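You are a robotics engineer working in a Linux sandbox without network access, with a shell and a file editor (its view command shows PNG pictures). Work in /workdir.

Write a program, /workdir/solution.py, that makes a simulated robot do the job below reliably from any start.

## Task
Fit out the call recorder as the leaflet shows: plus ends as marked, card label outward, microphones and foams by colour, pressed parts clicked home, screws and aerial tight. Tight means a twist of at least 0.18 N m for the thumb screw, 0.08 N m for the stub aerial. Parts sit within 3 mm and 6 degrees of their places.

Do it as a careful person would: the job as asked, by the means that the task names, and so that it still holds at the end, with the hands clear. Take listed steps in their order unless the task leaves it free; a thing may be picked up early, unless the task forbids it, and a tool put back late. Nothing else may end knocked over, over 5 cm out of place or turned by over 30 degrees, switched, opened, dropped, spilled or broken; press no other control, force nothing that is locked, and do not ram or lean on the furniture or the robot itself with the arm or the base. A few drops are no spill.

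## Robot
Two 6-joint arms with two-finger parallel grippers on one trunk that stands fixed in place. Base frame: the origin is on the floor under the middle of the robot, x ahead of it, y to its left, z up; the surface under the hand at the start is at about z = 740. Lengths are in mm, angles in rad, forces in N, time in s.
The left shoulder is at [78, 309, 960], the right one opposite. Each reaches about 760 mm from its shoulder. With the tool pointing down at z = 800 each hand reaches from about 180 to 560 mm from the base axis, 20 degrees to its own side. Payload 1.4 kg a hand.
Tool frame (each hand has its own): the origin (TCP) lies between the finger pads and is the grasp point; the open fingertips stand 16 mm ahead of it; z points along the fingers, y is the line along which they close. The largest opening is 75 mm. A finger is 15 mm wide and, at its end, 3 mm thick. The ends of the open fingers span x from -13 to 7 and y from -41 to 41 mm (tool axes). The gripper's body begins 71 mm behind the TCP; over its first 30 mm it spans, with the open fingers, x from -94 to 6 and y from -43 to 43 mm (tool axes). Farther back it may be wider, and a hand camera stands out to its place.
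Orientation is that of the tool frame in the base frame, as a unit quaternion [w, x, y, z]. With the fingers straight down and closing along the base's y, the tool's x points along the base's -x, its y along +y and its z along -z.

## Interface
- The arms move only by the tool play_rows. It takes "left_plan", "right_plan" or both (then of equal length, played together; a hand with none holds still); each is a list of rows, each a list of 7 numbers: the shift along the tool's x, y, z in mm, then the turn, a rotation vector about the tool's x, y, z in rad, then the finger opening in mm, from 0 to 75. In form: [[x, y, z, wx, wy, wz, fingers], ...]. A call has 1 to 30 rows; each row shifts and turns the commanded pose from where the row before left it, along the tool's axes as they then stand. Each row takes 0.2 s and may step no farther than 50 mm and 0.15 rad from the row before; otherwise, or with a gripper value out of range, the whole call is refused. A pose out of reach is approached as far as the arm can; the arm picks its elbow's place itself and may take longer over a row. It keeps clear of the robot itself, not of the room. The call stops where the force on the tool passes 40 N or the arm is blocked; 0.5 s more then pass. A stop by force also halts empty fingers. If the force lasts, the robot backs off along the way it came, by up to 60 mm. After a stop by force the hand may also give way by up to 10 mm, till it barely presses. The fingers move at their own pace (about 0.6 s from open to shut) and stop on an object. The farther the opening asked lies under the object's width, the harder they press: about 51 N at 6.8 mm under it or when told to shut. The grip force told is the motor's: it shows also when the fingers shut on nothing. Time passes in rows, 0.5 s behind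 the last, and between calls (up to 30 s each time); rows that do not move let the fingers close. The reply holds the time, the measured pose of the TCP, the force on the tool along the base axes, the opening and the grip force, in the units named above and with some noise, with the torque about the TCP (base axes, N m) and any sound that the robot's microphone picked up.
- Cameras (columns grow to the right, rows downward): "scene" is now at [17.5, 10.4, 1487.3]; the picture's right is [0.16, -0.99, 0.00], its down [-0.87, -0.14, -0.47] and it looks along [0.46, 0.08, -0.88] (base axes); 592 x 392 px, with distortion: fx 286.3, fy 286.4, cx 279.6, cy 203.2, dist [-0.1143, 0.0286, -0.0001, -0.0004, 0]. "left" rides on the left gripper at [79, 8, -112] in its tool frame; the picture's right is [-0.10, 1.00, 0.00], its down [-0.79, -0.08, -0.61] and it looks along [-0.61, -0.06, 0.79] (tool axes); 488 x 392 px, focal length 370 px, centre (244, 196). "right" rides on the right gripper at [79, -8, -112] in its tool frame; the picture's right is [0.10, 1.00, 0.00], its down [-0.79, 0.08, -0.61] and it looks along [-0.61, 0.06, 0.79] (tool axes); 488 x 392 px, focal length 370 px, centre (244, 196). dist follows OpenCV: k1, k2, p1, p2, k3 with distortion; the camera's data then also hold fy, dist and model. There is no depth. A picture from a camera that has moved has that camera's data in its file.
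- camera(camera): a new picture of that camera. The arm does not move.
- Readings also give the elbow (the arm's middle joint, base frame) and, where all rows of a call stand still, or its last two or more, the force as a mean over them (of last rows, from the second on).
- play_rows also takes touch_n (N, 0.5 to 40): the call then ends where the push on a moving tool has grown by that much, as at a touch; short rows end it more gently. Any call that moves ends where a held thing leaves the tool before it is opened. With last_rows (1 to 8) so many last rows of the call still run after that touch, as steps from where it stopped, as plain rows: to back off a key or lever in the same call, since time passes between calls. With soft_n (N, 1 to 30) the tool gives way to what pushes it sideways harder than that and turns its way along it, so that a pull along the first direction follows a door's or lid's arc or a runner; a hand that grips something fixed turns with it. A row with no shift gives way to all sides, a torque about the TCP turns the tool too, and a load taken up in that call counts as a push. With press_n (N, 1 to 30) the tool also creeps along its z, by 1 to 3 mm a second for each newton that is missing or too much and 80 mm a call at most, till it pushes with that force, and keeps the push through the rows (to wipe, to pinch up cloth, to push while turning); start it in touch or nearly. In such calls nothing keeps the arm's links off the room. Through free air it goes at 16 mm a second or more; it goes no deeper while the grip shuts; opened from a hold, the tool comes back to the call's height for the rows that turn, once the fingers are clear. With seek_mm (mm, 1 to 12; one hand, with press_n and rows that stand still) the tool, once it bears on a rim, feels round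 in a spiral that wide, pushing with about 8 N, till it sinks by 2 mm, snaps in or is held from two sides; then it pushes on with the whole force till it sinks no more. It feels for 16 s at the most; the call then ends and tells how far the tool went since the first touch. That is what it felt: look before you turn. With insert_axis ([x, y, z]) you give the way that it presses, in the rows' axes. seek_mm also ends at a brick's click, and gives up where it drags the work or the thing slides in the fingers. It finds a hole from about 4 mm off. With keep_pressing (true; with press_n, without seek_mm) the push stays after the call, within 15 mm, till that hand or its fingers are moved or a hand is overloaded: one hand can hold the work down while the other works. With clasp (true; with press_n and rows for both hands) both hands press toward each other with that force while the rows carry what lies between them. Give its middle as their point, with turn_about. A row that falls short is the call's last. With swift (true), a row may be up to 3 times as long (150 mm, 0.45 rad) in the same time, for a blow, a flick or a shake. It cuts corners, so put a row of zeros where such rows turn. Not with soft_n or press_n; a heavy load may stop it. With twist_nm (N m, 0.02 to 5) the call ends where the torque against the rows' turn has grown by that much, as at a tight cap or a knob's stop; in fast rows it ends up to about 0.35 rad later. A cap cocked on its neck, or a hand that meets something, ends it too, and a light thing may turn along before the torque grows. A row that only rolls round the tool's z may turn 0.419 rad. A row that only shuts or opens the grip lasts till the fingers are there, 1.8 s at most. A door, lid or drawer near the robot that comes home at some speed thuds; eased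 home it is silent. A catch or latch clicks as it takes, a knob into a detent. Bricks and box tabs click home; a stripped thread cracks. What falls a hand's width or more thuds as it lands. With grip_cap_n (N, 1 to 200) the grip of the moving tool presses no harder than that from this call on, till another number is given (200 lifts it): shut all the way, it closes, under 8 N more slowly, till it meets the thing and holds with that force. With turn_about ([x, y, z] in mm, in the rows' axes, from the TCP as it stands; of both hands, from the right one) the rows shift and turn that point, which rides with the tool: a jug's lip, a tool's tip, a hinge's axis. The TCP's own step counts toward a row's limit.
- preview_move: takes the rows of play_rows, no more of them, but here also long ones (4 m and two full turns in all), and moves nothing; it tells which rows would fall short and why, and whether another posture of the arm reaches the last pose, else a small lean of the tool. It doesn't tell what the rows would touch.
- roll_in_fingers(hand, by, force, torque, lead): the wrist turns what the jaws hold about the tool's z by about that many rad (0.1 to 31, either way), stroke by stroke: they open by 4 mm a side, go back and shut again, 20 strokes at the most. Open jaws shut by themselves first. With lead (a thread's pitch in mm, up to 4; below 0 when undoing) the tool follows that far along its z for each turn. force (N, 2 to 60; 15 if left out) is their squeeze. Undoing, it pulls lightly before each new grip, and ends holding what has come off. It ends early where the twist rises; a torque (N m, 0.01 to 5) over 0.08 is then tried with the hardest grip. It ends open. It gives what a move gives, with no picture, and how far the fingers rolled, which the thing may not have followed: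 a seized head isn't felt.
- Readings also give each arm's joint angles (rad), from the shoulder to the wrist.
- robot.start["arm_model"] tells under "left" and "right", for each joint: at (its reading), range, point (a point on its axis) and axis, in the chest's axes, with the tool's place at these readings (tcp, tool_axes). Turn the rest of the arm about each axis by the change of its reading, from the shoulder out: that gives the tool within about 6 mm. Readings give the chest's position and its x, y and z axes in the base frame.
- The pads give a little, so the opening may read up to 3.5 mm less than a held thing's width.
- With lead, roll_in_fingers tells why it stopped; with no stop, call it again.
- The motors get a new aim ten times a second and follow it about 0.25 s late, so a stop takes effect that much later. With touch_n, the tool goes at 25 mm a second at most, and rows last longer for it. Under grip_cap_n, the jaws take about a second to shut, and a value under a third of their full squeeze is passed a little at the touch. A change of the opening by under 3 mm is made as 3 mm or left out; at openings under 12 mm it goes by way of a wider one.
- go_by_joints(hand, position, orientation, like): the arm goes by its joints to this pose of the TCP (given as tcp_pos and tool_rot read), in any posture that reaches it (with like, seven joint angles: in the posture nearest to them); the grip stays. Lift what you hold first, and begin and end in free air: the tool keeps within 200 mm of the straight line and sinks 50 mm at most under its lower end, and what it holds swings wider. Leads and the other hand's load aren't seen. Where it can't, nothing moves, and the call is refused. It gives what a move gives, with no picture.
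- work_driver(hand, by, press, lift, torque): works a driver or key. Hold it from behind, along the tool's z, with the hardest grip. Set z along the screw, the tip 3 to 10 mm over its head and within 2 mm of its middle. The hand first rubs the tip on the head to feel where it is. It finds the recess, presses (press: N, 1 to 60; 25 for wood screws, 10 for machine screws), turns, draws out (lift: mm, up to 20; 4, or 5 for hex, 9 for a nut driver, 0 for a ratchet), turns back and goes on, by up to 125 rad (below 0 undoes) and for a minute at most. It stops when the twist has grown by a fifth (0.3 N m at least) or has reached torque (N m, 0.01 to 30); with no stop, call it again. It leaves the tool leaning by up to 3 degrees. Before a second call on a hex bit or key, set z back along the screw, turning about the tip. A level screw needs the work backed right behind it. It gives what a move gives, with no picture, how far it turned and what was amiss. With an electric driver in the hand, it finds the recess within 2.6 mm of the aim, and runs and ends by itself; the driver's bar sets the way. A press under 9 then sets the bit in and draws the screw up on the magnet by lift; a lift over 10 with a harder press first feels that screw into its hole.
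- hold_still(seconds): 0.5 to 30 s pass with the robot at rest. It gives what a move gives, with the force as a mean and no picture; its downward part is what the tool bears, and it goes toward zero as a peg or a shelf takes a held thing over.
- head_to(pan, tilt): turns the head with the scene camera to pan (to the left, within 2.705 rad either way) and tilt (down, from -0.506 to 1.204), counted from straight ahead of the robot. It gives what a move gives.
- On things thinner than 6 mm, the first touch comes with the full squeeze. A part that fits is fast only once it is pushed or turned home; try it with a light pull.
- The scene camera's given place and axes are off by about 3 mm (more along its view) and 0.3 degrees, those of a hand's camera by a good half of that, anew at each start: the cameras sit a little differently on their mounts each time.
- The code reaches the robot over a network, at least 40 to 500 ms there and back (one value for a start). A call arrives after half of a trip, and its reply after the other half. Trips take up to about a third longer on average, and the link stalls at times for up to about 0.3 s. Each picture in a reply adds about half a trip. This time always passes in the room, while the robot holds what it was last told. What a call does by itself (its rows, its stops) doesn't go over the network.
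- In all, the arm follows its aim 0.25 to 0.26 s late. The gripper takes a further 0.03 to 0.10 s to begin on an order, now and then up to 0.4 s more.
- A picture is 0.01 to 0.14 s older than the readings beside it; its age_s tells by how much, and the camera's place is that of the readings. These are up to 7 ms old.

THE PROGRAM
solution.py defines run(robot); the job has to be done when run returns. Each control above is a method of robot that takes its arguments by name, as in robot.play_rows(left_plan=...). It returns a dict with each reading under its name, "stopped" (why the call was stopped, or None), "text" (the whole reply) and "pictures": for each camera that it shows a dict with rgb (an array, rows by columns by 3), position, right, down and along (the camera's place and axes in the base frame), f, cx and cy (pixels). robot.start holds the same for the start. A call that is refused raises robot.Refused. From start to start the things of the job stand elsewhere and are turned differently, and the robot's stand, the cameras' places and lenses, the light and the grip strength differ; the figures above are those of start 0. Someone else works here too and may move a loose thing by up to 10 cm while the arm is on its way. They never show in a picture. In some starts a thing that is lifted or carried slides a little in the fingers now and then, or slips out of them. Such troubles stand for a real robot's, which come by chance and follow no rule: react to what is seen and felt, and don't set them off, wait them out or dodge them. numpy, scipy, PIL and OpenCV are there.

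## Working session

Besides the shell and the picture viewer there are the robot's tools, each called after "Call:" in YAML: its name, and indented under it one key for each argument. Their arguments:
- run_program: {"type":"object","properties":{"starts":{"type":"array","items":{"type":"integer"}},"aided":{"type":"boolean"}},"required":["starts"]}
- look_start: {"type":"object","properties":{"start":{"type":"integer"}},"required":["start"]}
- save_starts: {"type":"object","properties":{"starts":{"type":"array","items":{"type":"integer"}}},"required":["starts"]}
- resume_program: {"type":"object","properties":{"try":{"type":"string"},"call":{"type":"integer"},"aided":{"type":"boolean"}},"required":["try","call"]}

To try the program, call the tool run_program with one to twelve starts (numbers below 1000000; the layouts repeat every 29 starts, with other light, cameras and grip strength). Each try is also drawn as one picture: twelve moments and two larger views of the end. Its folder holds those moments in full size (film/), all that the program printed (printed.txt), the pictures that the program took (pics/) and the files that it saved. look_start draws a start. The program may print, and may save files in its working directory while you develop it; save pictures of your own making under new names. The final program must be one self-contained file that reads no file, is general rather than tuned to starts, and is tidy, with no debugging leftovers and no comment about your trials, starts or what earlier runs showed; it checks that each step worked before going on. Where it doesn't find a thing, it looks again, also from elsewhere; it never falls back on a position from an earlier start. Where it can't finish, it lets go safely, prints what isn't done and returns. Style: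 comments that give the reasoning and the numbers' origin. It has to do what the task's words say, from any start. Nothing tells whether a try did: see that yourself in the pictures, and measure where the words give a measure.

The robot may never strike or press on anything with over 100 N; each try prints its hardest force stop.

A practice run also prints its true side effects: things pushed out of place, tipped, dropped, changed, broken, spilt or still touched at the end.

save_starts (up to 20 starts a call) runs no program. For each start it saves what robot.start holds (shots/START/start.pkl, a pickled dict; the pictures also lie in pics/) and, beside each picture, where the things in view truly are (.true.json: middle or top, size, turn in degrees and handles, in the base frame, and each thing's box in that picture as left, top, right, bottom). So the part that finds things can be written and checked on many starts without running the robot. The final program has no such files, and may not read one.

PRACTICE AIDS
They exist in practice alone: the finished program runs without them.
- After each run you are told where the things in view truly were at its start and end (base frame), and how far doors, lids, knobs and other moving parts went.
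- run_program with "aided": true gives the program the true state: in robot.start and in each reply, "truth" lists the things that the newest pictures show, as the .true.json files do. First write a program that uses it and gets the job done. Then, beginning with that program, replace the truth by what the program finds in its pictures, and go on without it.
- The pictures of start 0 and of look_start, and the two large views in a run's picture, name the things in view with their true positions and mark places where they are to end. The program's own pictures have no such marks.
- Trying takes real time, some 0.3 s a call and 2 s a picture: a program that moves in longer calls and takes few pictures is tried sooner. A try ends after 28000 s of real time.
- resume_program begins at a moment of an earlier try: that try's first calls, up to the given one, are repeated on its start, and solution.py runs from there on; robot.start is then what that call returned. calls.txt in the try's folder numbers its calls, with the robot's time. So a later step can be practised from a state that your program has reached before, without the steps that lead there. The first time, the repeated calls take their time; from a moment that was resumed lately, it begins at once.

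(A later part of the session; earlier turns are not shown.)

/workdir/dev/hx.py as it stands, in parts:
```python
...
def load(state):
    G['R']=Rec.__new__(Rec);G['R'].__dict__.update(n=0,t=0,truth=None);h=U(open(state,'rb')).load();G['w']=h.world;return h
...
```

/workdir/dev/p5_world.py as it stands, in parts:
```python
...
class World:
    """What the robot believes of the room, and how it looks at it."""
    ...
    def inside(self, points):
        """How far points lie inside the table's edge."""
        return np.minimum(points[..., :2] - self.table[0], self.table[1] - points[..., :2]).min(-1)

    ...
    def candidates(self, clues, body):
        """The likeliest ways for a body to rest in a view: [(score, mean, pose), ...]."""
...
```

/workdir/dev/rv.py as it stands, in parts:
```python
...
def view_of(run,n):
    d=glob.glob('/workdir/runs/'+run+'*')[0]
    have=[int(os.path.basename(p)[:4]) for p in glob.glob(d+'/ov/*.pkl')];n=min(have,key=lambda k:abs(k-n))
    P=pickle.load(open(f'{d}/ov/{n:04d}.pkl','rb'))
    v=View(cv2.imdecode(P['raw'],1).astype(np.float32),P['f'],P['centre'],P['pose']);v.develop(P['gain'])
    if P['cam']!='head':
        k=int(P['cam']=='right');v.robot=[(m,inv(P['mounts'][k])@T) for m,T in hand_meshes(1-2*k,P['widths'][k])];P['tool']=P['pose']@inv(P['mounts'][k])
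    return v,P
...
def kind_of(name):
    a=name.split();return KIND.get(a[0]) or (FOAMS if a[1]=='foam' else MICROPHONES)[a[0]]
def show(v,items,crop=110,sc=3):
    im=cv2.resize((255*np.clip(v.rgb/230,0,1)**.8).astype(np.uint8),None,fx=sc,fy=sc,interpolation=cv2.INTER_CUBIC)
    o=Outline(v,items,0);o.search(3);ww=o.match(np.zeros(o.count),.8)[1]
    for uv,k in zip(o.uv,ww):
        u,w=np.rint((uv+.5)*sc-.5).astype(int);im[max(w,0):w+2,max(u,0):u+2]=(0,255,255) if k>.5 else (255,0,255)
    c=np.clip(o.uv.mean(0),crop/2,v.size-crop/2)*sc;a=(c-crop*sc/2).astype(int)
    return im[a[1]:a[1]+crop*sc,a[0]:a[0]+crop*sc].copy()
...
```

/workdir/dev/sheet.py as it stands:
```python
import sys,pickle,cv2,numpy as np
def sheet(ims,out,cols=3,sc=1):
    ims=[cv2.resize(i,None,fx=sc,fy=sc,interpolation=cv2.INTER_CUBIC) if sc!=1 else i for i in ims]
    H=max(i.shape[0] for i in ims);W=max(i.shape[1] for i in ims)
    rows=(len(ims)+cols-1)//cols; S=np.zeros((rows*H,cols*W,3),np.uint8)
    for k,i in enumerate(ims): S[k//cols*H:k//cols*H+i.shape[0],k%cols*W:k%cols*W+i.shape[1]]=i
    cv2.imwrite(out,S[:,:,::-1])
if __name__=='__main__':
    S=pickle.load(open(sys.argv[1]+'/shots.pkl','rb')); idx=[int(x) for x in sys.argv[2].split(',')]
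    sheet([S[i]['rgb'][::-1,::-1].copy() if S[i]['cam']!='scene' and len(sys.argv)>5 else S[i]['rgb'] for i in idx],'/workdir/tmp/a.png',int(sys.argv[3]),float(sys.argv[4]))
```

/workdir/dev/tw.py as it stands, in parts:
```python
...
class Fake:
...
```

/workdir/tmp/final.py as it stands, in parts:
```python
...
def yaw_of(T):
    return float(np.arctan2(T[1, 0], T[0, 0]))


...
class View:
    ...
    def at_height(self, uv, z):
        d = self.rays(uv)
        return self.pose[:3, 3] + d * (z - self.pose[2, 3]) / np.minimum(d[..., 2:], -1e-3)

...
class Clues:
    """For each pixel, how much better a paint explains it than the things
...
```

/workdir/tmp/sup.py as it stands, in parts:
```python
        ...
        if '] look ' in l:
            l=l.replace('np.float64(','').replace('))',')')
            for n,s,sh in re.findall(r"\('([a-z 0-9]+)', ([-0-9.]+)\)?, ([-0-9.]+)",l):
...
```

```bash
cd /workdir; f(){ grep -v "trim \|     move\|still?" runs/$1/log.txt | sed 's/np.float64//g' | awk -F'[][ ]' -v a=$2 -v b=$3 '$2>=a && $2<=b' | cut -c1-210; }; f 023_start63 252 384; echo; f 023_start70 279 296; echo; f 023_start78 231 345 | head -32; echo; f 023_start59 0 48
```

```text
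[252 435] look left [('case', (0.71), (0.51)), ('cell 4', (0.63), (0.95))] ov/0252.jpg
[252 435] check cell 4 True True 1 True [0.18 1.24 0.02] [418.0, 73.0, 762.0] yaw 105.0 tilt 18 [377.0, 54.0, 764.0] yaw 105.0 tilt 0
[252 435] advance card
[252 435] ===== card card left 2.7 [ 0.01  0.26 -0.97] [545.0, 394.0, 765.0] yaw -93.0 tilt 0
[255 443] look left [('card', (0.61), (0.85))] ov/0255.jpg
[258 446] look left [('card', (0.7), (0.84))] ov/0258.jpg
[261 450] at grip 14 [ 0.35  1.25 -0.81 -0.    0.    0.  ]
[262 452] shut 1.2 50.2
[263 454] lifted [ 2.36  2.41  5.73 -0.01  0.01  0.01]
[265 455] look left [('card', (0.58), (0.57))] ov/0265.jpg
[265 455] in hand [-0.44  0.11 -0.34  0.    0.   -0.  ] card:[-6.3  0.3  0.9]
[265 455] advance card
[268 463] look left [('case', (0.75), (0.65)), ('card', (0.5), (0.58))] ov/0268.jpg
[272 467] look left [('case', (0.67), (0.56))] ov/0272.jpg
[272 467] in hand [-3.67 -1.84 10.06 -0.11  0.24  0.02] case:[-6.2 -1.2  0.9] card:[-5.  -2.9  9.9]
[275 471] hop [-0.18 -0.04] -> [ 2.05 -1.12 13.09] [-1.6, 0.6, 6.4] [1.18 2.78]
[282 480] hop [-0.27  1.18] -> [ 1.77 -0.29 12.81] [-1.8, 1.1, 6.9] [1.18 2.78]
[293 494] hop [-0.   -0.28] -> [ 1.64 -1.55 12.67] [-2.4, 0.7, 7.0] [1.18 2.78]
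[300 502] hop [ 0.41 -1.34] -> [ 1.87 -2.19 12.48] [-1.7, 0.2, 6.8] [1.18 2.78]
[311 515] hop [-0.89  1.62] -> [ 1.25 -0.52 12.95] [-2.0, 1.6, 6.8] [1.18 2.78]
[322 529] hop [ 0.38 -1.41] -> [ 1.69 -2.53 13.04] [-1.6, 3.1, 6.3] [1.18 2.78]
[333 542] hop [ 0.24 -1.71] -> [ 2.21 -2.81 12.87] [-1.9, 2.6, 6.7] [1.18 2.78]
[342 553] hop [ 0.08 -2.91] -> [ 2.68 -4.58 13.03] [-0.6, 4.5, 6.7] [1.18 2.78]
[353 566] hop [-0.15 -1.3 ] -> [ 1.91 -3.08 13.28] [-1.3, 1.3, 5.7] [1.18 2.78]
[360 575] hop [-0.31 -0.63] -> [ 1.75 -2.59 13.35] [-0.5, 1.5, 7.3] [1.18 2.78]
[371 588] hop [-0.13  0.13] -> [ 1.96 -1.26 13.59] [-0.1, -1.1, 5.7] [1.18 2.78]
[382 602] hop [-0.5   0.65] -> [ 2.   -0.75 13.67] [-0.2, -1.6, 5.6] [1.18 2.78]
[383 603] !! Trying again: the card did not find its way in

[279 451] look right [('case', (0.74), (0.5)), ('cell 3', (0.6), (0.93))] ov/0279.jpg
[279 451] check cell 3 True True 1 True [0.41 2.32 0.03] [351.0, -57.0, 762.0] yaw -180.0 tilt 1 [358.0, -101.0, 764.0] yaw -179.0 tilt 0
[279 451] advance card
[279 451] ===== card card left 3.7 [-0.01 -0.26 -0.97] [449.0, 196.0, 765.0] yaw -92.0 tilt 0
[283 464] look left [('card', (0.61), (0.87))] ov/0283.jpg
[286 466] look left [('card', (0.66), (0.87))] ov/0286.jpg
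[288 470] at grip 14 [ 0.06 -0.91 -1.14  0.   -0.   -0.  ]
[289 471] shut 1.0 58.9
[290 473] lifted [-0.94  2.65  2.03 -0.01 -0.   -0.01]
[292 475] look left [('card', (0.69), (0.46))] ov/0292.jpg
[292 475] in hand [ 7.13  1.93  0.09  0.14 -0.36  0.01] card:[-7.4  1.7  0.7]
[292 475] advance card
[292 475] !! Trying again: the card lies badly in the hand
[295 479] advance card
[295 479] !! Trying again: the card lies badly in the hand

[231 418] look right [('case', (0.73), (0.49)), ('cell 1', (0.62), (0.95))] ov/0231.jpg
[231 418] check cell 1 True True 1 True [0.29 1.59 0.02] [323.0, 97.0, 762.0] yaw 180.0 tilt 6 [331.0, 53.0, 764.0] yaw -180.0 tilt 0
[231 418] advance card
[231 418] ===== card card left 3.7 [ 0.02 -0.26 -0.97] [480.0, 443.0, 765.0] yaw -90.0 tilt 0
[237 432] look left [('card', (0.74), (0.87))] ov/0237.jpg
[240 436] look left [('card', (0.74), (0.86))] ov/0240.jpg
[247 447] at grip 14 [ 1.09  0.59 -1.1  -0.02 -0.02 -0.03]
[248 448] shut 1.1 59.2
[249 450] lifted [-0.83  3.16  3.22 -0.01  0.01 -0.01]
[251 452] look left [('card', (0.68), (0.35))] ov/0251.jpg
[251 452] in hand [ 5.94 -0.79 -3.72  0.02 -0.11  0.01] card:[-7.7  0.2 -2.2]
[251 452] advance card
[254 458] look left [('case', (0.69), (0.57)), ('card', (0.68), (0.51))] ov/0254.jpg
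[258 464] look left [('case', (0.67), (0.45))] ov/0258.jpg
[258 464] in hand [ 0.63 -0.49  2.31  0.02  0.04  0.04] case:[-6.7  2.2  1.1] card:[-6.6  2.7  4.6]
[265 474] hop [ 0.39 -0.01] -> [ 2.7  -2.05 13.41] [2.2, 0.1, 10.7] [1.52 1.18]
[269 479] hop [-0.73  0.15] -> [ 1.85 -2.27 13.43] [1.1, -0.1, 11.7] [1.52 1.18]
[275 487] hop [1.92 0.15] -> [ 3.53 -2.83 13.3 ] [1.7, 0.1, 11.3] [1.52 1.18]
[283 498] hop [-1.89 -0.26] -> [ 0.5  -2.09 13.52] [2.0, 1.2, 11.4] [1.52 1.18]
[288 504] hop [0.58 0.69] -> [ 2.31 -2.1  13.23] [1.0, 0.3, 10.6] [1.52 1.18]
[292 510] hop [ 1.22 -0.82] -> [ 3.65 -2.96 13.05] [1.8, 0.4, 10.4] [1.52 1.18]
[300 520] hop [-0.44 -0.66] -> [ 2.2  -2.85 13.64] [1.4, 0.6, 10.9] [1.52 1.18]
[311 535] hop [-3.45  0.18] -> [-1.35 -1.8  13.15] [1.0, 0.5, 11.6] [1.52 1.18]
[316 542] hop [ 2.74 -0.39] -> [ 4.96 -2.24 12.92] [1.3, -0.4, 9.8] [1.52 1.18]
[322 550] hop [-1.56  0.65] -> [ 0.85 -1.47 13.38] [1.4, 0.1, 10.6] [1.52 1.18]
[333 565] hop [0.18 1.77] -> [ 1.91 -0.88 12.97] [1.0, 1.1, 10.6] [1.52 1.18]
[339 573] hop [-2.39  0.74] -> [-1.15 -2.7  13.48] [1.9, 0.2, 9.0] [1.52 1.18]
[340 574] !! Trying again: the card did not find its way in
[343 579] advance card

[6 10] ink [np.float32(38.954082), np.float32(24.92403)]
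[6 10] survey ov/0006.jpg
[12 27] inspect left [421.39   3.54 764.  ] doubt: ['lid', 'board', 'leaflet', 'red foam', 'yellow foam', 'red microphone', 'cell 1', 'cell 2', 'cell 3', 'cell 4', 'aerial', 'screw 1', 'screw 2', 'card', 'drier
[19 34] inspect left [680.1 145.2 760.5] doubt: ['leaflet', 'red foam', 'yellow foam', 'red microphone', 'cell 1', 'cell 2', 'cell 3', 'aerial', 'screw 1', 'screw 2', 'card', 'drier'] ov/0019.jpg
[24 49] inspect right [ 380.81 -220.55  790.  ] doubt: ['leaflet', 'red microphone', 'cell 1', 'cell 2', 'cell 3', 'aerial', 'card', 'drier'] ov/0024.jpg
[27 57] inspect right [ 637.59 -114.54  750.  ] doubt: ['leaflet', 'cell 1', 'cell 2', 'cell 3', 'aerial', 'card', 'drier'] ov/0027.jpg
[32 72] inspect left [350.31 275.52 753.  ] doubt: ['leaflet', 'cell 2', 'cell 3', 'aerial', 'card', 'drier'] ov/0032.jpg
[35 76] inspect left [401.99 373.44 753.  ] doubt: ['leaflet', 'aerial', 'drier'] ov/0035.jpg
[39 86] lost aerial
[39 86] lost drier
[39 86] inspect right [ 802.92 -147.09  750.5 ] doubt: ['leaflet', 'aerial', 'drier'] ov/0039.jpg
[42 93] survey ov/0042.jpg
[42 93] !! Trying again: there is no place to look from
[44 96] !! Trying again: there is no place to look from
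[46 98] !! Trying again: there is no place to look from
[48 100] !! Trying again: there is no place to look from
```

```bash
cd /workdir; cat dev/ov.py; cat > /tmp/t3.py <<'EOF'
from rv import *
ims=[]
for run,ns in [('023_start63',(255,258,265,268,272)),('023_start70',(283,286,292,295,298)),('023_start78',(237,240,251,254,258))]:
  for n in ns:
    v,P=view_of(run,n);T=P['things']['card']
    items=[(CARD.mesh,T)]+[(kind_of(k).mesh,A) for k,A in P['things'].items() if k!='card']
    print(run,n,[(t['centre'],t['yaw'],t['tilt']) for t in P['truth'] if 'card' in t['name'] or 'case' in t['name']],np.degrees(yaw_of(T)).round(1),np.degrees(yaw_of(P['things']['case'])).round(1))
    ims.append(show(v,items,90,3))
sheet(ims,'/workdir/tmp/a.png',5,1)
EOF
cd dev; PYTHONPATH=.:$PYTHONPATH python /tmp/t3.py
```

```text
"""usage: ov.py run n1,n2,.. [cols] [scale] [crop x0,y0,x1,y1 in 2x px]"""
import sys,cv2,glob,os
from sheet import sheet
run=glob.glob('/workdir/runs/'+sys.argv[1]+'*')[0];ims=[]
have=[int(os.path.basename(p)[:4]) for p in glob.glob(run+'/ov/*.jpg')]
for n in sys.argv[2].split(','):
    n=min(have,key=lambda k:abs(k-int(n)))
    im=cv2.imread(f'{run}/ov/{n:04d}.jpg')[:,:,::-1].copy()
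    if len(sys.argv)>5: a,b,c,d=map(int,sys.argv[5].split(','));im=im[b:d,a:c].copy()
    cv2.putText(im,str(n),(4,22),0,.8,(255,255,255),2);ims.append(im)
sheet(ims,'/workdir/tmp/a.png',int(sys.argv[3]) if len(sys.argv)>3 else 3,float(sys.argv[4]) if len(sys.argv)>4 else .6)
023_start63 255 [([377.0, 54.0, 764.0], 105.0, 0), ([545.0, 394.0, 765.0], -93.0, 0)] -92.6 105.0
023_start63 258 [([377.0, 54.0, 764.0], 105.0, 0), ([545.0, 394.0, 765.0], -93.0, 0)] -92.7 105.0
023_start63 265 [([377.0, 54.0, 764.0], 105.0, 0), ([542.0, 394.0, 801.0], -93.0, 0)] -93.3 105.0
023_start63 268 [([377.0, 54.0, 764.0], 105.0, 0), ([417.0, 132.0, 806.0], 105.0, 1)] 105.2 105.1
023_start63 272 [([377.0, 54.0, 764.0], 105.0, 0), ([406.0, 129.0, 776.0], 104.0, 14)] 105.3 105.1
023_start70 283 [([358.0, -101.0, 764.0], -179.0, 0), ([449.0, 196.0, 765.0], -92.0, 0)] -92.4 -179.5
023_start70 286 [([358.0, -101.0, 764.0], -179.0, 0), ([449.0, 196.0, 765.0], -92.0, 0)] -92.6 -179.5
023_start70 292 [([358.0, -101.0, 764.0], -179.0, 0), ([446.0, 196.0, 805.0], -92.0, 1)] -93.7 -179.5
023_start70 295 [([358.0, -101.0, 764.0], -179.0, 0), ([446.0, 196.0, 805.0], -92.0, 1)] -93.7 -179.5
023_start70 298 [([358.0, -101.0, 764.0], -179.0, 0), ([446.0, 196.0, 805.0], -92.0, 1)] -93.7 -179.5
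023_start78 237 [([331.0, 53.0, 764.0], -180.0, 0), ([480.0, 443.0, 765.0], -90.0, 0)] -89.5 -179.8
023_start78 240 [([331.0, 53.0, 764.0], -180.0, 0), ([480.0, 443.0, 765.0], -90.0, 0)] -89.8 -179.8
023_start78 251 [([331.0, 53.0, 764.0], -180.0, 0), ([477.0, 443.0, 804.0], -90.0, 2)] -89.4 -179.8
023_start78 254 [([331.0, 53.0, 764.0], -180.0, 0), ([265.0, 118.0, 811.0], 179.0, 4)] -177.9 -179.7
023_start78 258 [([331.0, 53.0, 764.0], -180.0, 0), ([267.0, 97.0, 782.0], 178.0, 4)] -179.9 -179.7
```

View /workdir/tmp/a.png

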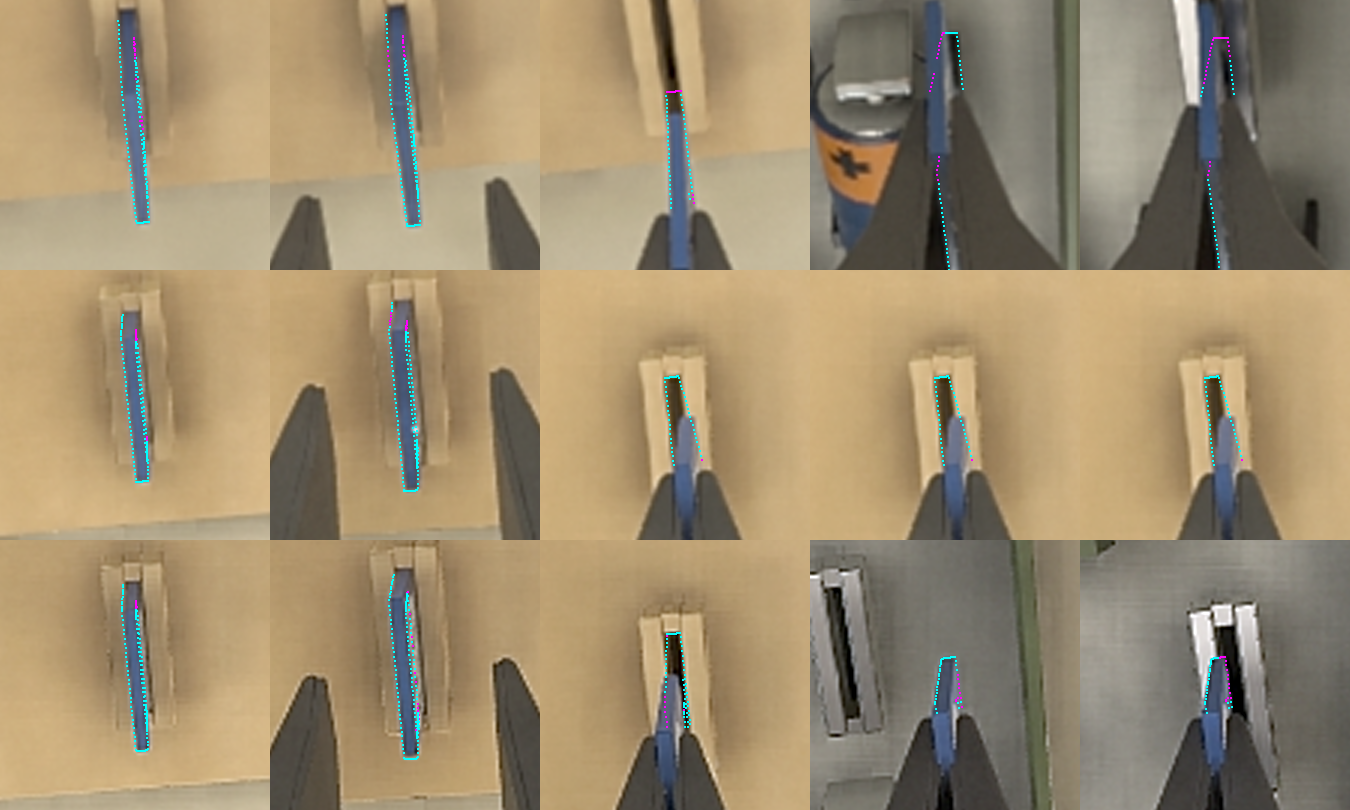

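```bash
cd /workdir; python dev/ov.py 023_start59 6,42,12,24,35,39 2 .55; grep "inspect\|lost" runs/023_start59/log.txt | cut -c1-60 | head -12
```

```text
[12 27] inspect left [421.39   3.54 764.  ] doubt: ['lid', '
[19 34] inspect left [680.1 145.2 760.5] doubt: ['leaflet', 
[24 49] inspect right [ 380.81 -220.55  790.  ] doubt: ['lea
[27 57] inspect right [ 637.59 -114.54  750.  ] doubt: ['lea
[32 72] inspect left [350.31 275.52 753.  ] doubt: ['leaflet
[35 76] inspect left [401.99 373.44 753.  ] doubt: ['leaflet
[39 86] lost aerial
[39 86] lost drier
[39 86] inspect right [ 802.92 -147.09  750.5 ] doubt: ['lea
```

View /workdir/tmp/a.png

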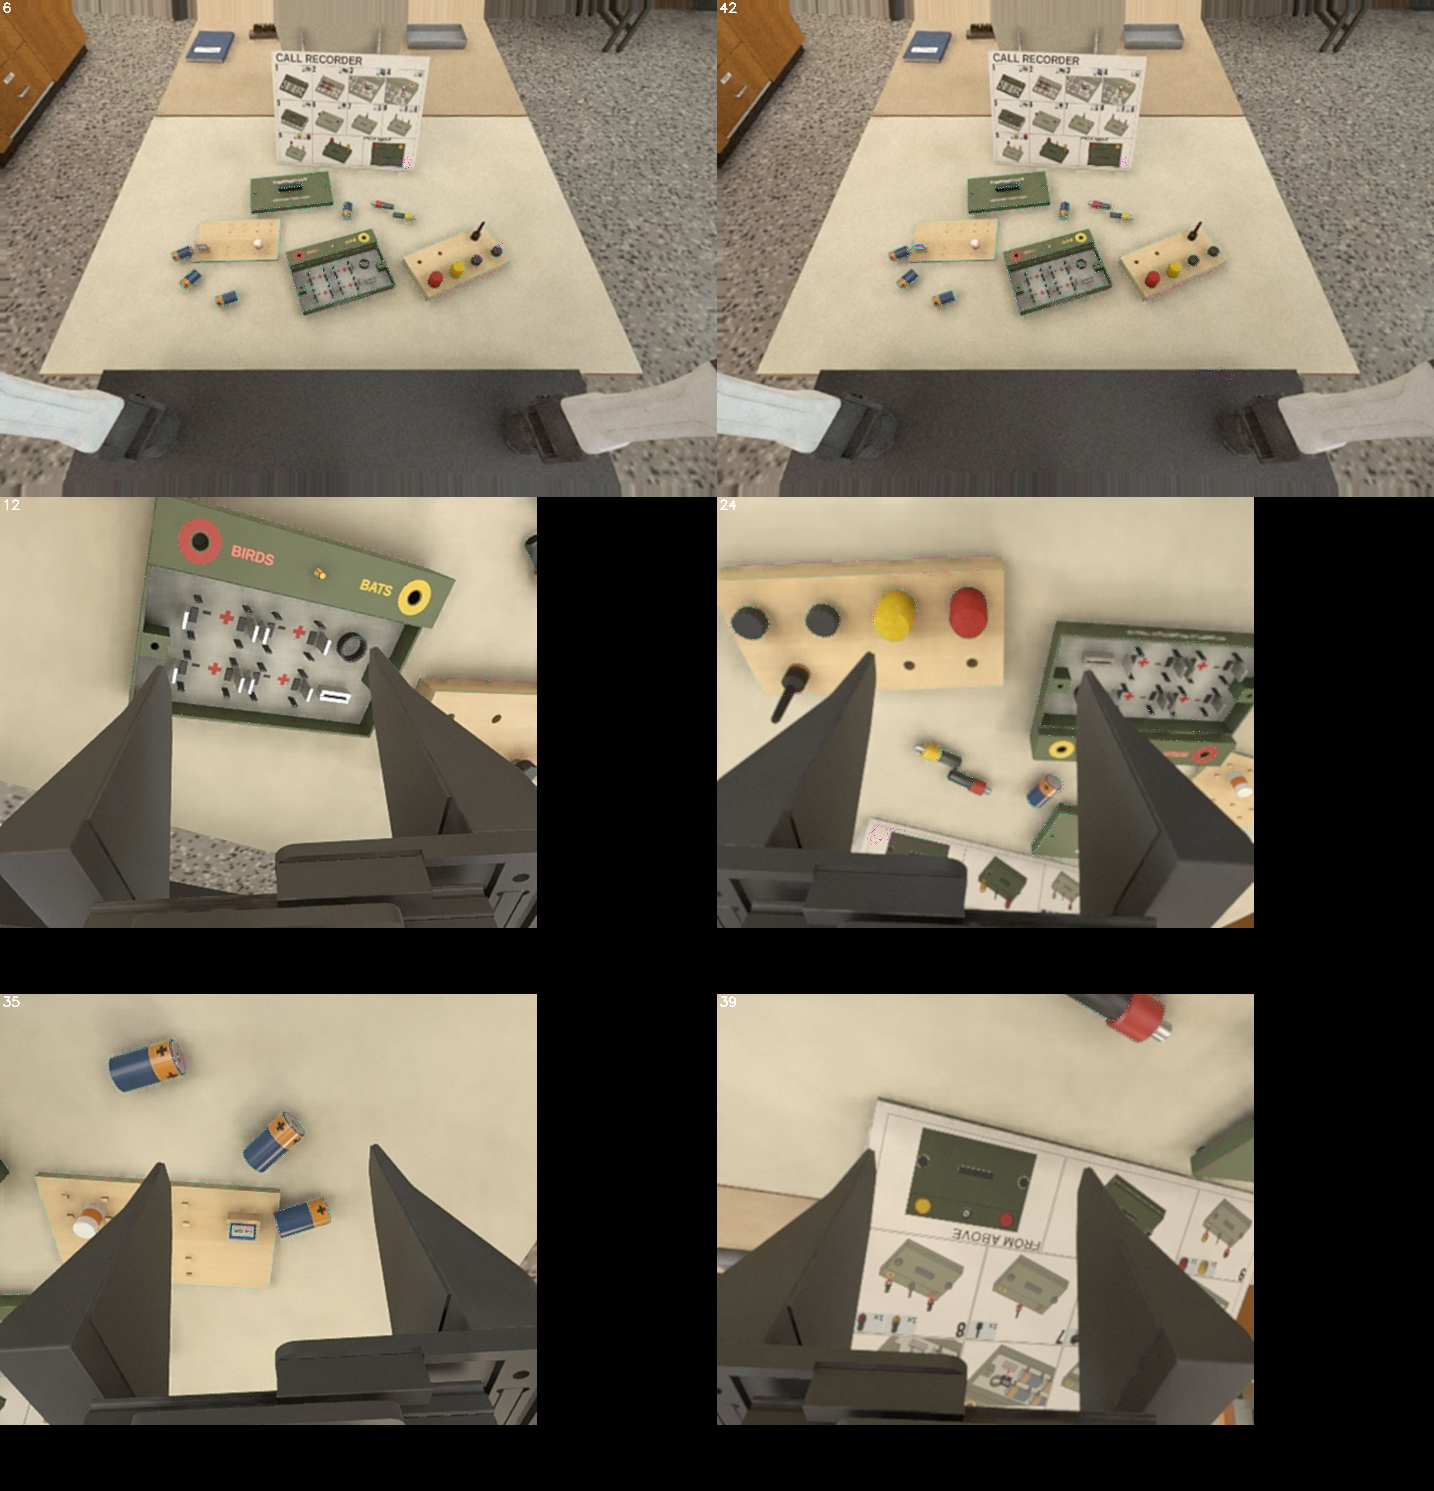

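```bash
cd /workdir/dev; cat tw.py | head -50; cat > /tmp/t4.py <<'EOF'
from rv import *
from tw import Fake
import glob
for p in sorted(glob.glob('/workdir/runs/0*/ov/*.pkl')):
    if int(os.path.basename(p)[:4])>8: continue
    P=pickle.load(open(p,'rb'))
    if P['cam']!='head': continue
    run=p.split('/')[3];v,P=view_of(run,int(os.path.basename(p)[:4]))
    w=World(Fake(pickle.load(open('/workdir/shots/0/start.pkl','rb'))));w.table=np.array([[195,-600],[968,600.]])
    h,wd=v.blind.shape;v.table=w.inside(v.at_height(np.stack(np.meshgrid(np.arange(wd),np.arange(h)),-1),TABLE))>0
    for b in (w.case,w.lid,w.board,w.block):
        if b.name in P['things']: b.put(P['things'][b.name],np.zeros(6))
    c=w.candidates(Clues(v,w.items(),1),w.leaflet)
    print(run,'leaflet' in P['things'] and P['things']['leaflet'][:3,3].round(),[(round(s),round(float(m),2),T[:2,3].round(),round(yaw_of(T),2)) for s,m,T in c[:2]],P['gain'])
EOF
PYTHONPATH=.:$PYTHONPATH python /tmp/t4.py | cut -c1-200
```

```text
"""dev: offline tests of the world on saved pictures"""
import pickle,sys,time,glob
from p5_world import *
from sheet import sheet
np.set_printoptions(precision=2,suppress=True,linewidth=170)
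NAMES={'case':'recorder case','lid':'recorder lid','block':'drilled block','board':'cell board','cell':'recorder cell','screw':'thumb screw','aerial':'stub aerial','card':'memory card','drier':'drier canister','red foam':'red foam windshield','yellow foam':'yellow foam windshield','red microphone':'red microphone','yellow microphone':'yellow microphone'}
def truth_of(b,truth):
    n=NAMES.get(b.name) or NAMES.get(b.name.split()[0])
    c=[t for t in truth if t['name']==n]
    return min(c,key=lambda t:norm(b.centre-t['centre'])) if c else None
class Fake:
    def __init__(s,start): s.start=start
def setq(w,P):
    for a in w.arms: a.q=a.motors=P['q'][a.name].copy();a.width=P['width'][a.name]
def draw(w,view,sc=2,bodies=None,gamma=.8):
    im=cv2.resize((255*np.clip(view.rgb/230,0,1)**gamma).astype(np.uint8),None,fx=sc,fy=sc,interpolation=cv2.INTER_CUBIC)
    w.aim_view(view)
    for b in bodies or w.known():
        o=Outline(view,[(b.kind.mesh,b.pose)]+w.items([b]),0)
        if not o.count: continue
        o.search(3);ww=o.match(np.zeros(o.count),.8)[1]
        for uv,k in zip(o.uv,ww):
            u,v=np.rint((uv+.5)*sc-.5).astype(int); im[max(v,0):v+1+(sc>2),max(u,0):u+1+(sc>2)]=(0,255,255) if k>.5 else (255,0,255)
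    return im
def clear_shot(s):
    P=pickle.load(open(f'/workdir/runs/009_start{s}/shots.pkl','rb'));return [p for p in P if p['cam']=='scene'][0]Traceback (most recent call last):
  File "/tmp/t4.py", line 8, in <module>
    run=p.split('/')[3];v,P=view_of(run,int(os.path.basename(p)[:4]))
                            ~~~~~~~^^^^^^^^^^^^^^^^^^^^^^^^^^^^^^^^^^
  File "/workdir/dev/rv.py", line 9, in view_of
    v=View(cv2.imdecode(P['raw'],1).astype(np.float32),P['f'],P['centre'],P['pose']);v.develop(P['gain'])
           ~~~~~~~~~~~~^^^^^^^^^^^^
cv2.error: OpenCV(4.12.0) /io/opencv/modules/imgcodecs/src/loadsave.cpp:1268: error: (-215:Assertion failed) buf.checkVector(1, CV_8U) > 0 in function 'imdecode_'
```

```bash
cd /workdir/dev; sed -i "s#runs/0\*/ov#runs/02*/ov#" /tmp/t4.py; PYTHONPATH=.:$PYTHONPATH python /tmp/t4.py | cut -c1-200; ls ../runs | tr '\n' ' '
```

```text
020_start30 [794. -15. 743.] [(14802, 1.21, array([797., -16.]), -0.09)] [1.14 1.23 1.3 ]
021_start30 [794. -16. 743.] [(14860, 1.21, array([797., -19.]), -0.09)] [1.14 1.23 1.3 ]
021_start34 [855.  36. 742.] [(13725, 1.12, array([856.,  37.]), -0.06), (1996, 0.28, array([ 132., -240.]), 0.19)] [1.08 1.1  1.13]
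021_start38 [777. 143. 742.] [(14738, 1.21, array([780., 143.]), 0.0)] [1.22 1.28 1.35]
021_start45 [819.  34. 742.] [(15010, 1.22, array([822.,  34.]), -0.03)] [1.19 1.24 1.33]
023_start59 False [(14787, 1.21, array([791., -15.]), -0.09)] [0.99 1.14 1.26]
023_start63 [855.  31. 741.] [(13684, 1.11, array([857.,  32.]), -0.06), (2364, 0.33, array([ 139., -247.]), 0.19)] [1.08 1.1  1.11]
023_start70 [ 756. -272.  742.] [(15514, 1.31, array([ 757., -272.]), -0.03), (221, 0.03, array([136., 349.]), 0.0)] [0.92 0.97 1.02]
023_start78 [818. 102. 743.] [(14845, 1.21, array([818., 101.]), 0.04)] [1.04 1.08 1.12]
002_start1 004_start4 005_start4 006_start4 007_start15 007_start23 008_start16 009_start29 009_start32 009_start34 009_start36 009_start38 009_start41 009_start43 009_start46 009_start49 009_start52 009_start54 009_start56 010_start32 011_start34 011_start41 012_start36 012_start46 013_start30 013_start43 013_start45 013_start55 014_start30 014_start43 014_start45 014_start55 015_start43 016_start43 017_start30 017_start43 017_start45 017_start55 018_start30 018_start43 018_start45 018_start55 019_start30 019_start43 019_start45 019_start55 020_start30 021_start30 021_start34 021_start38 021_start45 022_start30 023_start59 023_start63 023_start70 023_start78 
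```

```bash
cd /workdir/dev; cat > /tmp/t5.py <<'EOF'
from rv import *
import glob
for r in sorted(glob.glob('/workdir/runs/02[13]*')):
    h=load(sorted(glob.glob(r+'/state/*'))[0]);print(r[-11:],h.world.table.round().tolist(),h.world.leaflet.known,h.world.leaflet.centre)
EOF
PYTHONPATH=.:$PYTHONPATH python /tmp/t5.py; python ov.py 023_start59 6 1 1
```

```text
021_start30 [[200.0, -651.0], [968.0, 644.0]] True [793.46 -11.   869.76]
021_start34 [[224.0, -593.0], [970.0, 695.0]] True [857.8   39.66 869.65]
021_start38 [[193.0, -544.0], [968.0, 717.0]] True [773.2  143.18 869.71]
021_start45 [[192.0, -653.0], [968.0, 625.0]] True [817.67  35.06 869.62]
023_start59 [[189.0, -643.0], [813.0, 650.0]] False [  0.     0.   126.71]
023_start63 [[227.0, -607.0], [965.0, 681.0]] True [859.74  36.76 869.01]
023_start70 [[197.0, -719.0], [968.0, 500.0]] True [ 743.64 -273.64  868.53]
023_start78 [[189.0, -547.0], [966.0, 717.0]] True [813.82 102.78 869.47]
```

View /workdir/tmp/a.png

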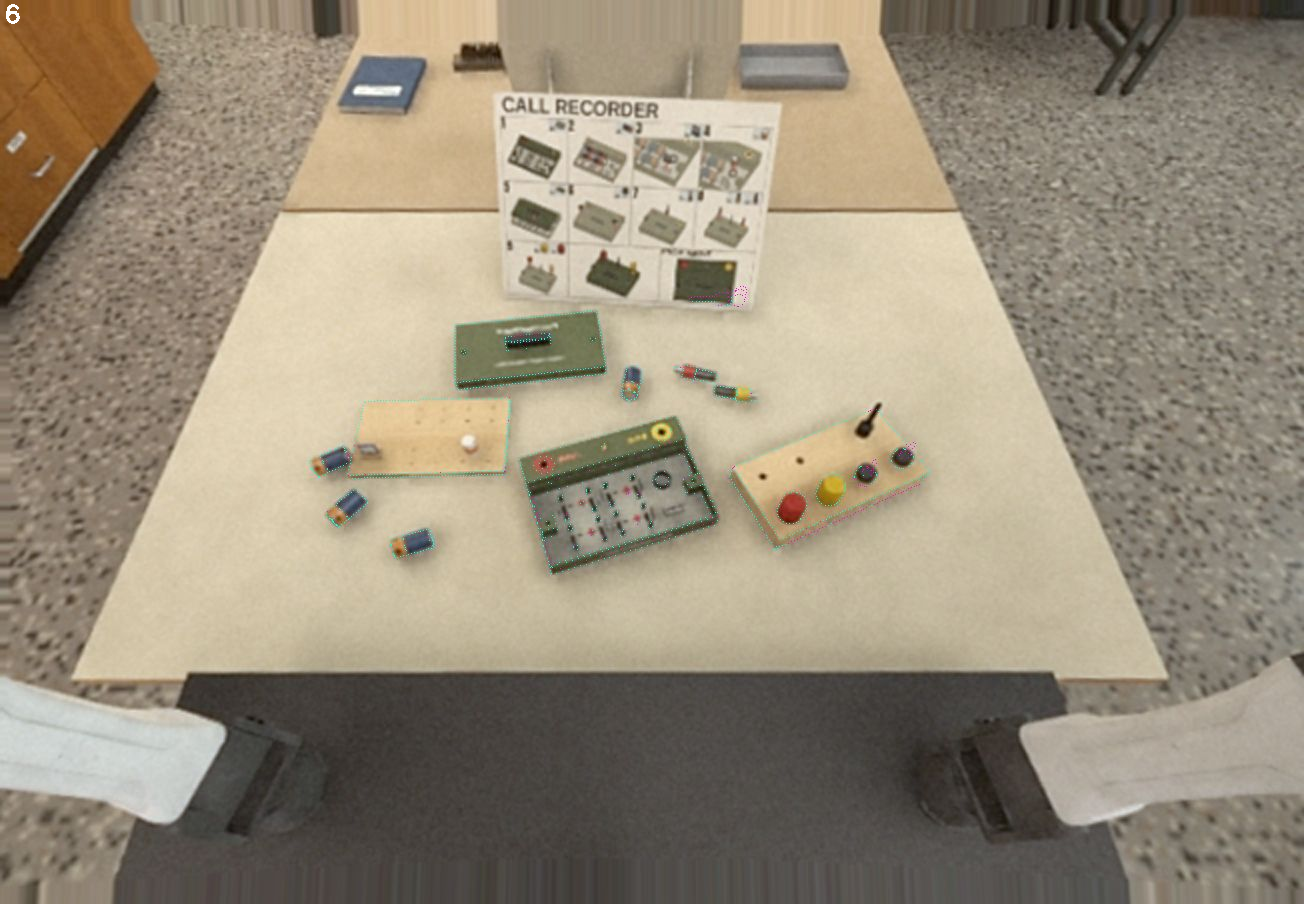

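```bash
cd /workdir; f(){ grep -v "trim \|     move\|still?" runs/$1/log.txt | sed 's/np.float64//g' | awk -F'[][ ]' -v a=$2 -v b=$3 '$2>=a && $2<=b' | cut -c1-190; }; f 023_start78 1077 1152 | grep -v "bear"; f 023_start78 1181 1248 | grep -v "bear";  f 023_start78 1352 1402 | grep -v bear; python dev/ov.py 023_start78 1082,1085,1094,1097,1101,1118,1151,1186,1189,1196,1200,1204,1355,1364,1367,1376,1380,1384,1401,1407 5 .6 250,130,730,560
```

```text
[1077 1603] look left [('case', (0.7), (0.55)), ('lid', (0.74), (0.66))] ov/1077.jpg
[1077 1603] check lid True False 1 True [1.4  0.03 0.  ] [330.0, 74.0, 782.0] yaw -179.0 tilt 0 [330.0, 53.0, 764.0] yaw -179.0 tilt 0
[1077 1603] advance thumb screw
[1077 1603] ===== thumb screw screw 2 left 4.5 [ 0.02 -0.15 -0.99] [339.0, -73.0, 749.0] yaw -135.0 tilt 72
[1080 1610] look left [('screw 2', (0.5), (0.99))] ov/1080.jpg
[1084 1616] look left [('screw 2', (0.45), (0.99))] ov/1084.jpg
[1094 1631] at grip 14 [ 0.4  -0.23  0.51 -0.01  0.    0.02]
[1095 1632] shut 27.4 58.9
[1096 1635] lifted [ 1.04 -4.09  2.4   0.01  0.    0.  ]
[1100 1638] look left [('screw 2', (0.7), (1.0))] ov/1100.jpg
[1100 1638] in hand [ 6.73 -0.91  5.83  0.01 -0.19 -0.23] screw 2:[ 3.9  6.2 -8.4]
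[1100 1638] advance thumb screw
[1104 1648] look left [('case', 0.0, (0.29)), ('lid', (0.7), (0.43)), ('screw 2', (0.63), (1.0))] ov/1104.jpg
[1108 1653] look left [('case', 0.0, (0.27)), ('lid', (0.69), (0.4)), ('screw 2', (0.61), (1.0))] ov/1108.jpg
[1108 1653] in hand [ 6.58 -0.59  6.48  0.01 -0.2  -0.21] case:[-4.6  1.3  1.1] lid:[-3.7  1.1  1.5] screw 2:[-11.3  -8.   -6.3]
[1112 1659] hop [ 0.42 -0.13] -> [-4.75  1.84 12.09] [-2.0, 1.5, 0.5] [1.19 1.21]
[1113 1661] glided [-6.98 -0.41  9.31] [1.0, 1.1, 9.1]
[1115 1664] !! Trying again: the screw 2 stuck 10 mm over its place
[1118 1668] advance thumb screw
[1121 1672] look left [('case', 0.0, (0.29)), ('lid', (0.74), (0.43)), ('screw 2', (0.67), (1.0))] ov/1121.jpg
[1125 1677] look left [('case', 0.0, (0.27)), ('lid', (0.72), (0.41)), ('screw 2', (0.66), (1.0))] ov/1125.jpg
[1125 1677] in hand [ 6.56 -0.36  6.64  0.02 -0.2  -0.2 ] case:[-4.7  1.3  1.1] lid:[-3.9  1.1  1.4] screw 2:[-11.2  -8.1  -6.1]
[1127 1680] hop [0.18 0.18] -> [-3.61  1.66 14.76] [0.0, 0.3, 1.5] [1.15 1.15]
[1128 1682] glided [-7.06  1.15  9.  ] [0.7, 2.0, 9.8]
[1130 1685] !! Trying again: the screw 2 stuck 10 mm over its place
[1133 1690] advance thumb screw
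[1136 1693] look left [('case', 0.0, (0.29)), ('lid', (0.74), (0.43)), ('screw 2', (0.7), (1.0))] ov/1136.jpg
[1140 1698] look left [('case', 0.0, (0.27)), ('lid', (0.74), (0.39)), ('screw 2', (0.67), (1.0))] ov/1140.jpg
[1140 1698] in hand [ 6.54 -0.15  6.78  0.02 -0.2  -0.19] case:[-4.7  1.3  1.1] lid:[-3.9  1.1  1.3] screw 2:[-11.8  -7.9  -6.4]
[1142 1701] hop [0.15 0.16] -> [-4.14  1.8  13.05] [1.1, -0.7, 0.6] [1.12 1.12]
[1143 1702] glided [-6.09  0.07  9.08] [1.4, 0.5, 8.6]
[1151 1714] look left [('lid', (0.72), (0.44)), ('screw 2', (0.67), (1.0))] ov/1151.jpg
[1151 1714] check screw 2 False False 0 True [4.53 1.18 0.01] [443.0, 90.0, 790.0] yaw 52.0 tilt 56 [330.0, 53.0, 764.0] yaw -179.0 tilt 0
[1151 1714] advance thumb screw
[1181 1768] lost screw 2
[1181 1768] inspect left [428.2   82.24 786.37] doubt: ['leaflet'] ov/1181.jpg
[1181 1768] ===== thumb screw screw 2 right 5.8 [ 0.02  0.27 -0.96] [465.0, -24.0, 749.0] yaw 82.0 tilt 72
[1185 1784] look right [('screw 2', (0.6), (0.9))] ov/1185.jpg
[1190 1789] look right [('screw 2', (0.51), (1.0))] ov/1190.jpg
[1194 1796] at grip 14 [-0.6   0.11 -0.07 -0.01  0.   -0.  ]
[1195 1797] shut 23.8 59.0
[1196 1800] lifted [ -2.15 -12.82  10.64   0.03   0.02   0.01]
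[1198 1801] look right [('screw 2', (0.65), (0.94))] ov/1198.jpg
[1198 1801] in hand [-0.88 -0.01 -2.01  0.    0.01 -0.  ] screw 2:[-4.8  3.3  1.6]
[1198 1801] advance thumb screw
[1202 1811] look right [('case', 0.0, (0.01)), ('lid', (0.7), (0.17)), ('screw 2', (0.63), (0.94))] ov/1202.jpg
[1208 1818] look right [('case', 0.0, (0.06)), ('lid', (0.6), (0.31)), ('screw 2', (0.59), (0.94))] ov/1208.jpg
[1208 1818] in hand [-1.48 -0.02 -2.06  0.    0.01 -0.  ] case:[-4.8  1.4  1.1] lid:[-3.6  0.5  1.5] screw 2:[-2.9  3.6  0.8]
[1213 1825] hop [ 0.01 -0.36] -> [-0.8   0.61 15.08] [-0.8, -0.8, 1.7] [1.08 1.5 ]
[1214 1827] glided [0.12 0.97 5.36] [-1.4, -2.9, 5.3]
[1220 1836] look right [('lid', (0.82), (0.12)), ('screw 2', (0.59), (0.87))] ov/1220.jpg
[1220 1836] check screw 2 False False 0 True [0.69 5.27 0.07] [432.0, 74.0, 791.0] yaw -150.0 tilt 0 [330.0, 53.0, 764.0] yaw -180.0 tilt 0
[1220 1836] advance thumb screw
[1224 1850] look left [('screw 2', (0.78), (0.97))] ov/1224.jpg
[1228 1856] look left [('screw 2', (0.82), (0.96))] ov/1228.jpg
[1230 1860] at grip 14 [ 0.97  0.38 -0.61  0.   -0.    0.01]
[1230 1860] strokes of 3.67 left 45.5 [432.0, 74.0, 791.0] yaw -150.0 tilt 0
[1233 1865] shut 23.8 29.3
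[1234 1872]  stroke 0 0.05 [-2.63 -0.08  2.14 -0.01 -0.01 -0.03] [2.9, -1.9, 3.1] 23.8 
[1240 1886] shut 24.1 23.1
[1241 1888]    >> stopped in row 4 (left hand): the torque grew by the amount asked; the commanded pose is now the measured one
[1241 1888]  stroke 1 0.06 [-2.21  0.27  1.92 -0.01 -0.    2.87] [0.0, 0.5, 3.1] 24.1 stopped in row 4 (left hand): the torque grew by the amount asked; the commanded pose is now the measure
[1247 1896] look left [('lid', (0.77), (0.41)), ('screw 2', (0.79), (0.99))] ov/1247.jpg
[1247 1896] check screw 2 False True 0 True [0.2  4.54 0.  ] [432.0, 74.0, 790.0] yaw -1.0 tilt 0 [330.0, 53.0, 764.0] yaw -180.0 tilt 0
[1247 1896] advance thumb screw
[1355 2158] look right [('screw 1', 0.0, (1.0))] ov/1355.jpg
[1355 2158] !! Trying again: the screw 1 is not where it was
[1358 2163] advance thumb screw
[1361 2167] inspect right [ 385.67 -312.58  762.98] doubt: ['leaflet'] ov/1361.jpg
[1361 2167] ===== thumb screw screw 1 right 3.8 [-0.05  0.03 -1.  ] [379.0, -305.0, 752.0] yaw -130.0 tilt 90
[1364 2174] look right [('screw 1', (0.4), (1.0))] ov/1364.jpg
[1367 2177] look right [('screw 1', (0.46), (1.0))] ov/1367.jpg
[1377 2192] at grip 14 [ 0.44 -0.49  0.79 -0.    0.01  0.  ]
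[1378 2194] shut 23.8 58.8
[1379 2196] lifted [-1.64 -0.34  0.49 -0.01  0.    0.  ]
[1381 2198] look right [('screw 1', (0.51), (0.96))] ov/1381.jpg
[1381 2198] in hand [ 2.41  0.67  1.09  0.01  0.   -0.  ] screw 1:[  9.3 -10.1 -17.2]
[1381 2198] advance thumb screw
[1386 2206] look right [('case', (0.76), (0.63)), ('lid', (0.73), (0.52)), ('screw 1', (0.5), (0.97))] ov/1386.jpg
[1390 2212] look right [('case', (0.75), (0.55)), ('lid', (0.84), (0.5)), ('screw 1', (0.5), (0.95))] ov/1390.jpg
[1390 2212] in hand [ 3.12  0.83  0.1   0.01  0.   -0.  ] case:[-6.   1.4  1. ] lid:[-5.7  1.7  1.3] screw 1:[ 10.7  -9.3 -17.9]
[1394 2218] hop [-0.21  0.01] -> [-3.29 -5.6  11.28] [0.1, 0.8, 0.1] [1.25 1.11]
[1395 2220] glided [-4.06 -4.84 -3.77] [-0.5, 0.1, 0.6]
[1401 2228] look right [('lid', (0.73), (0.66)), ('screw 1', (0.45), (0.96))] ov/1401.jpg
[1401 2228] check screw 1 False False 0 True [ 9.98 -5.82  0.29] [208.0, 76.0, 797.0] yaw -126.0 tilt 88 [331.0, 53.0, 764.0] yaw 180.0 tilt 0
[1401 2228] advance thumb screw
[1401 2228] ===== thumb screw screw 1 left 3.2 [-0.2   0.21 -0.96] [208.0, 76.0, 797.0] yaw -126.0 tilt 88
```

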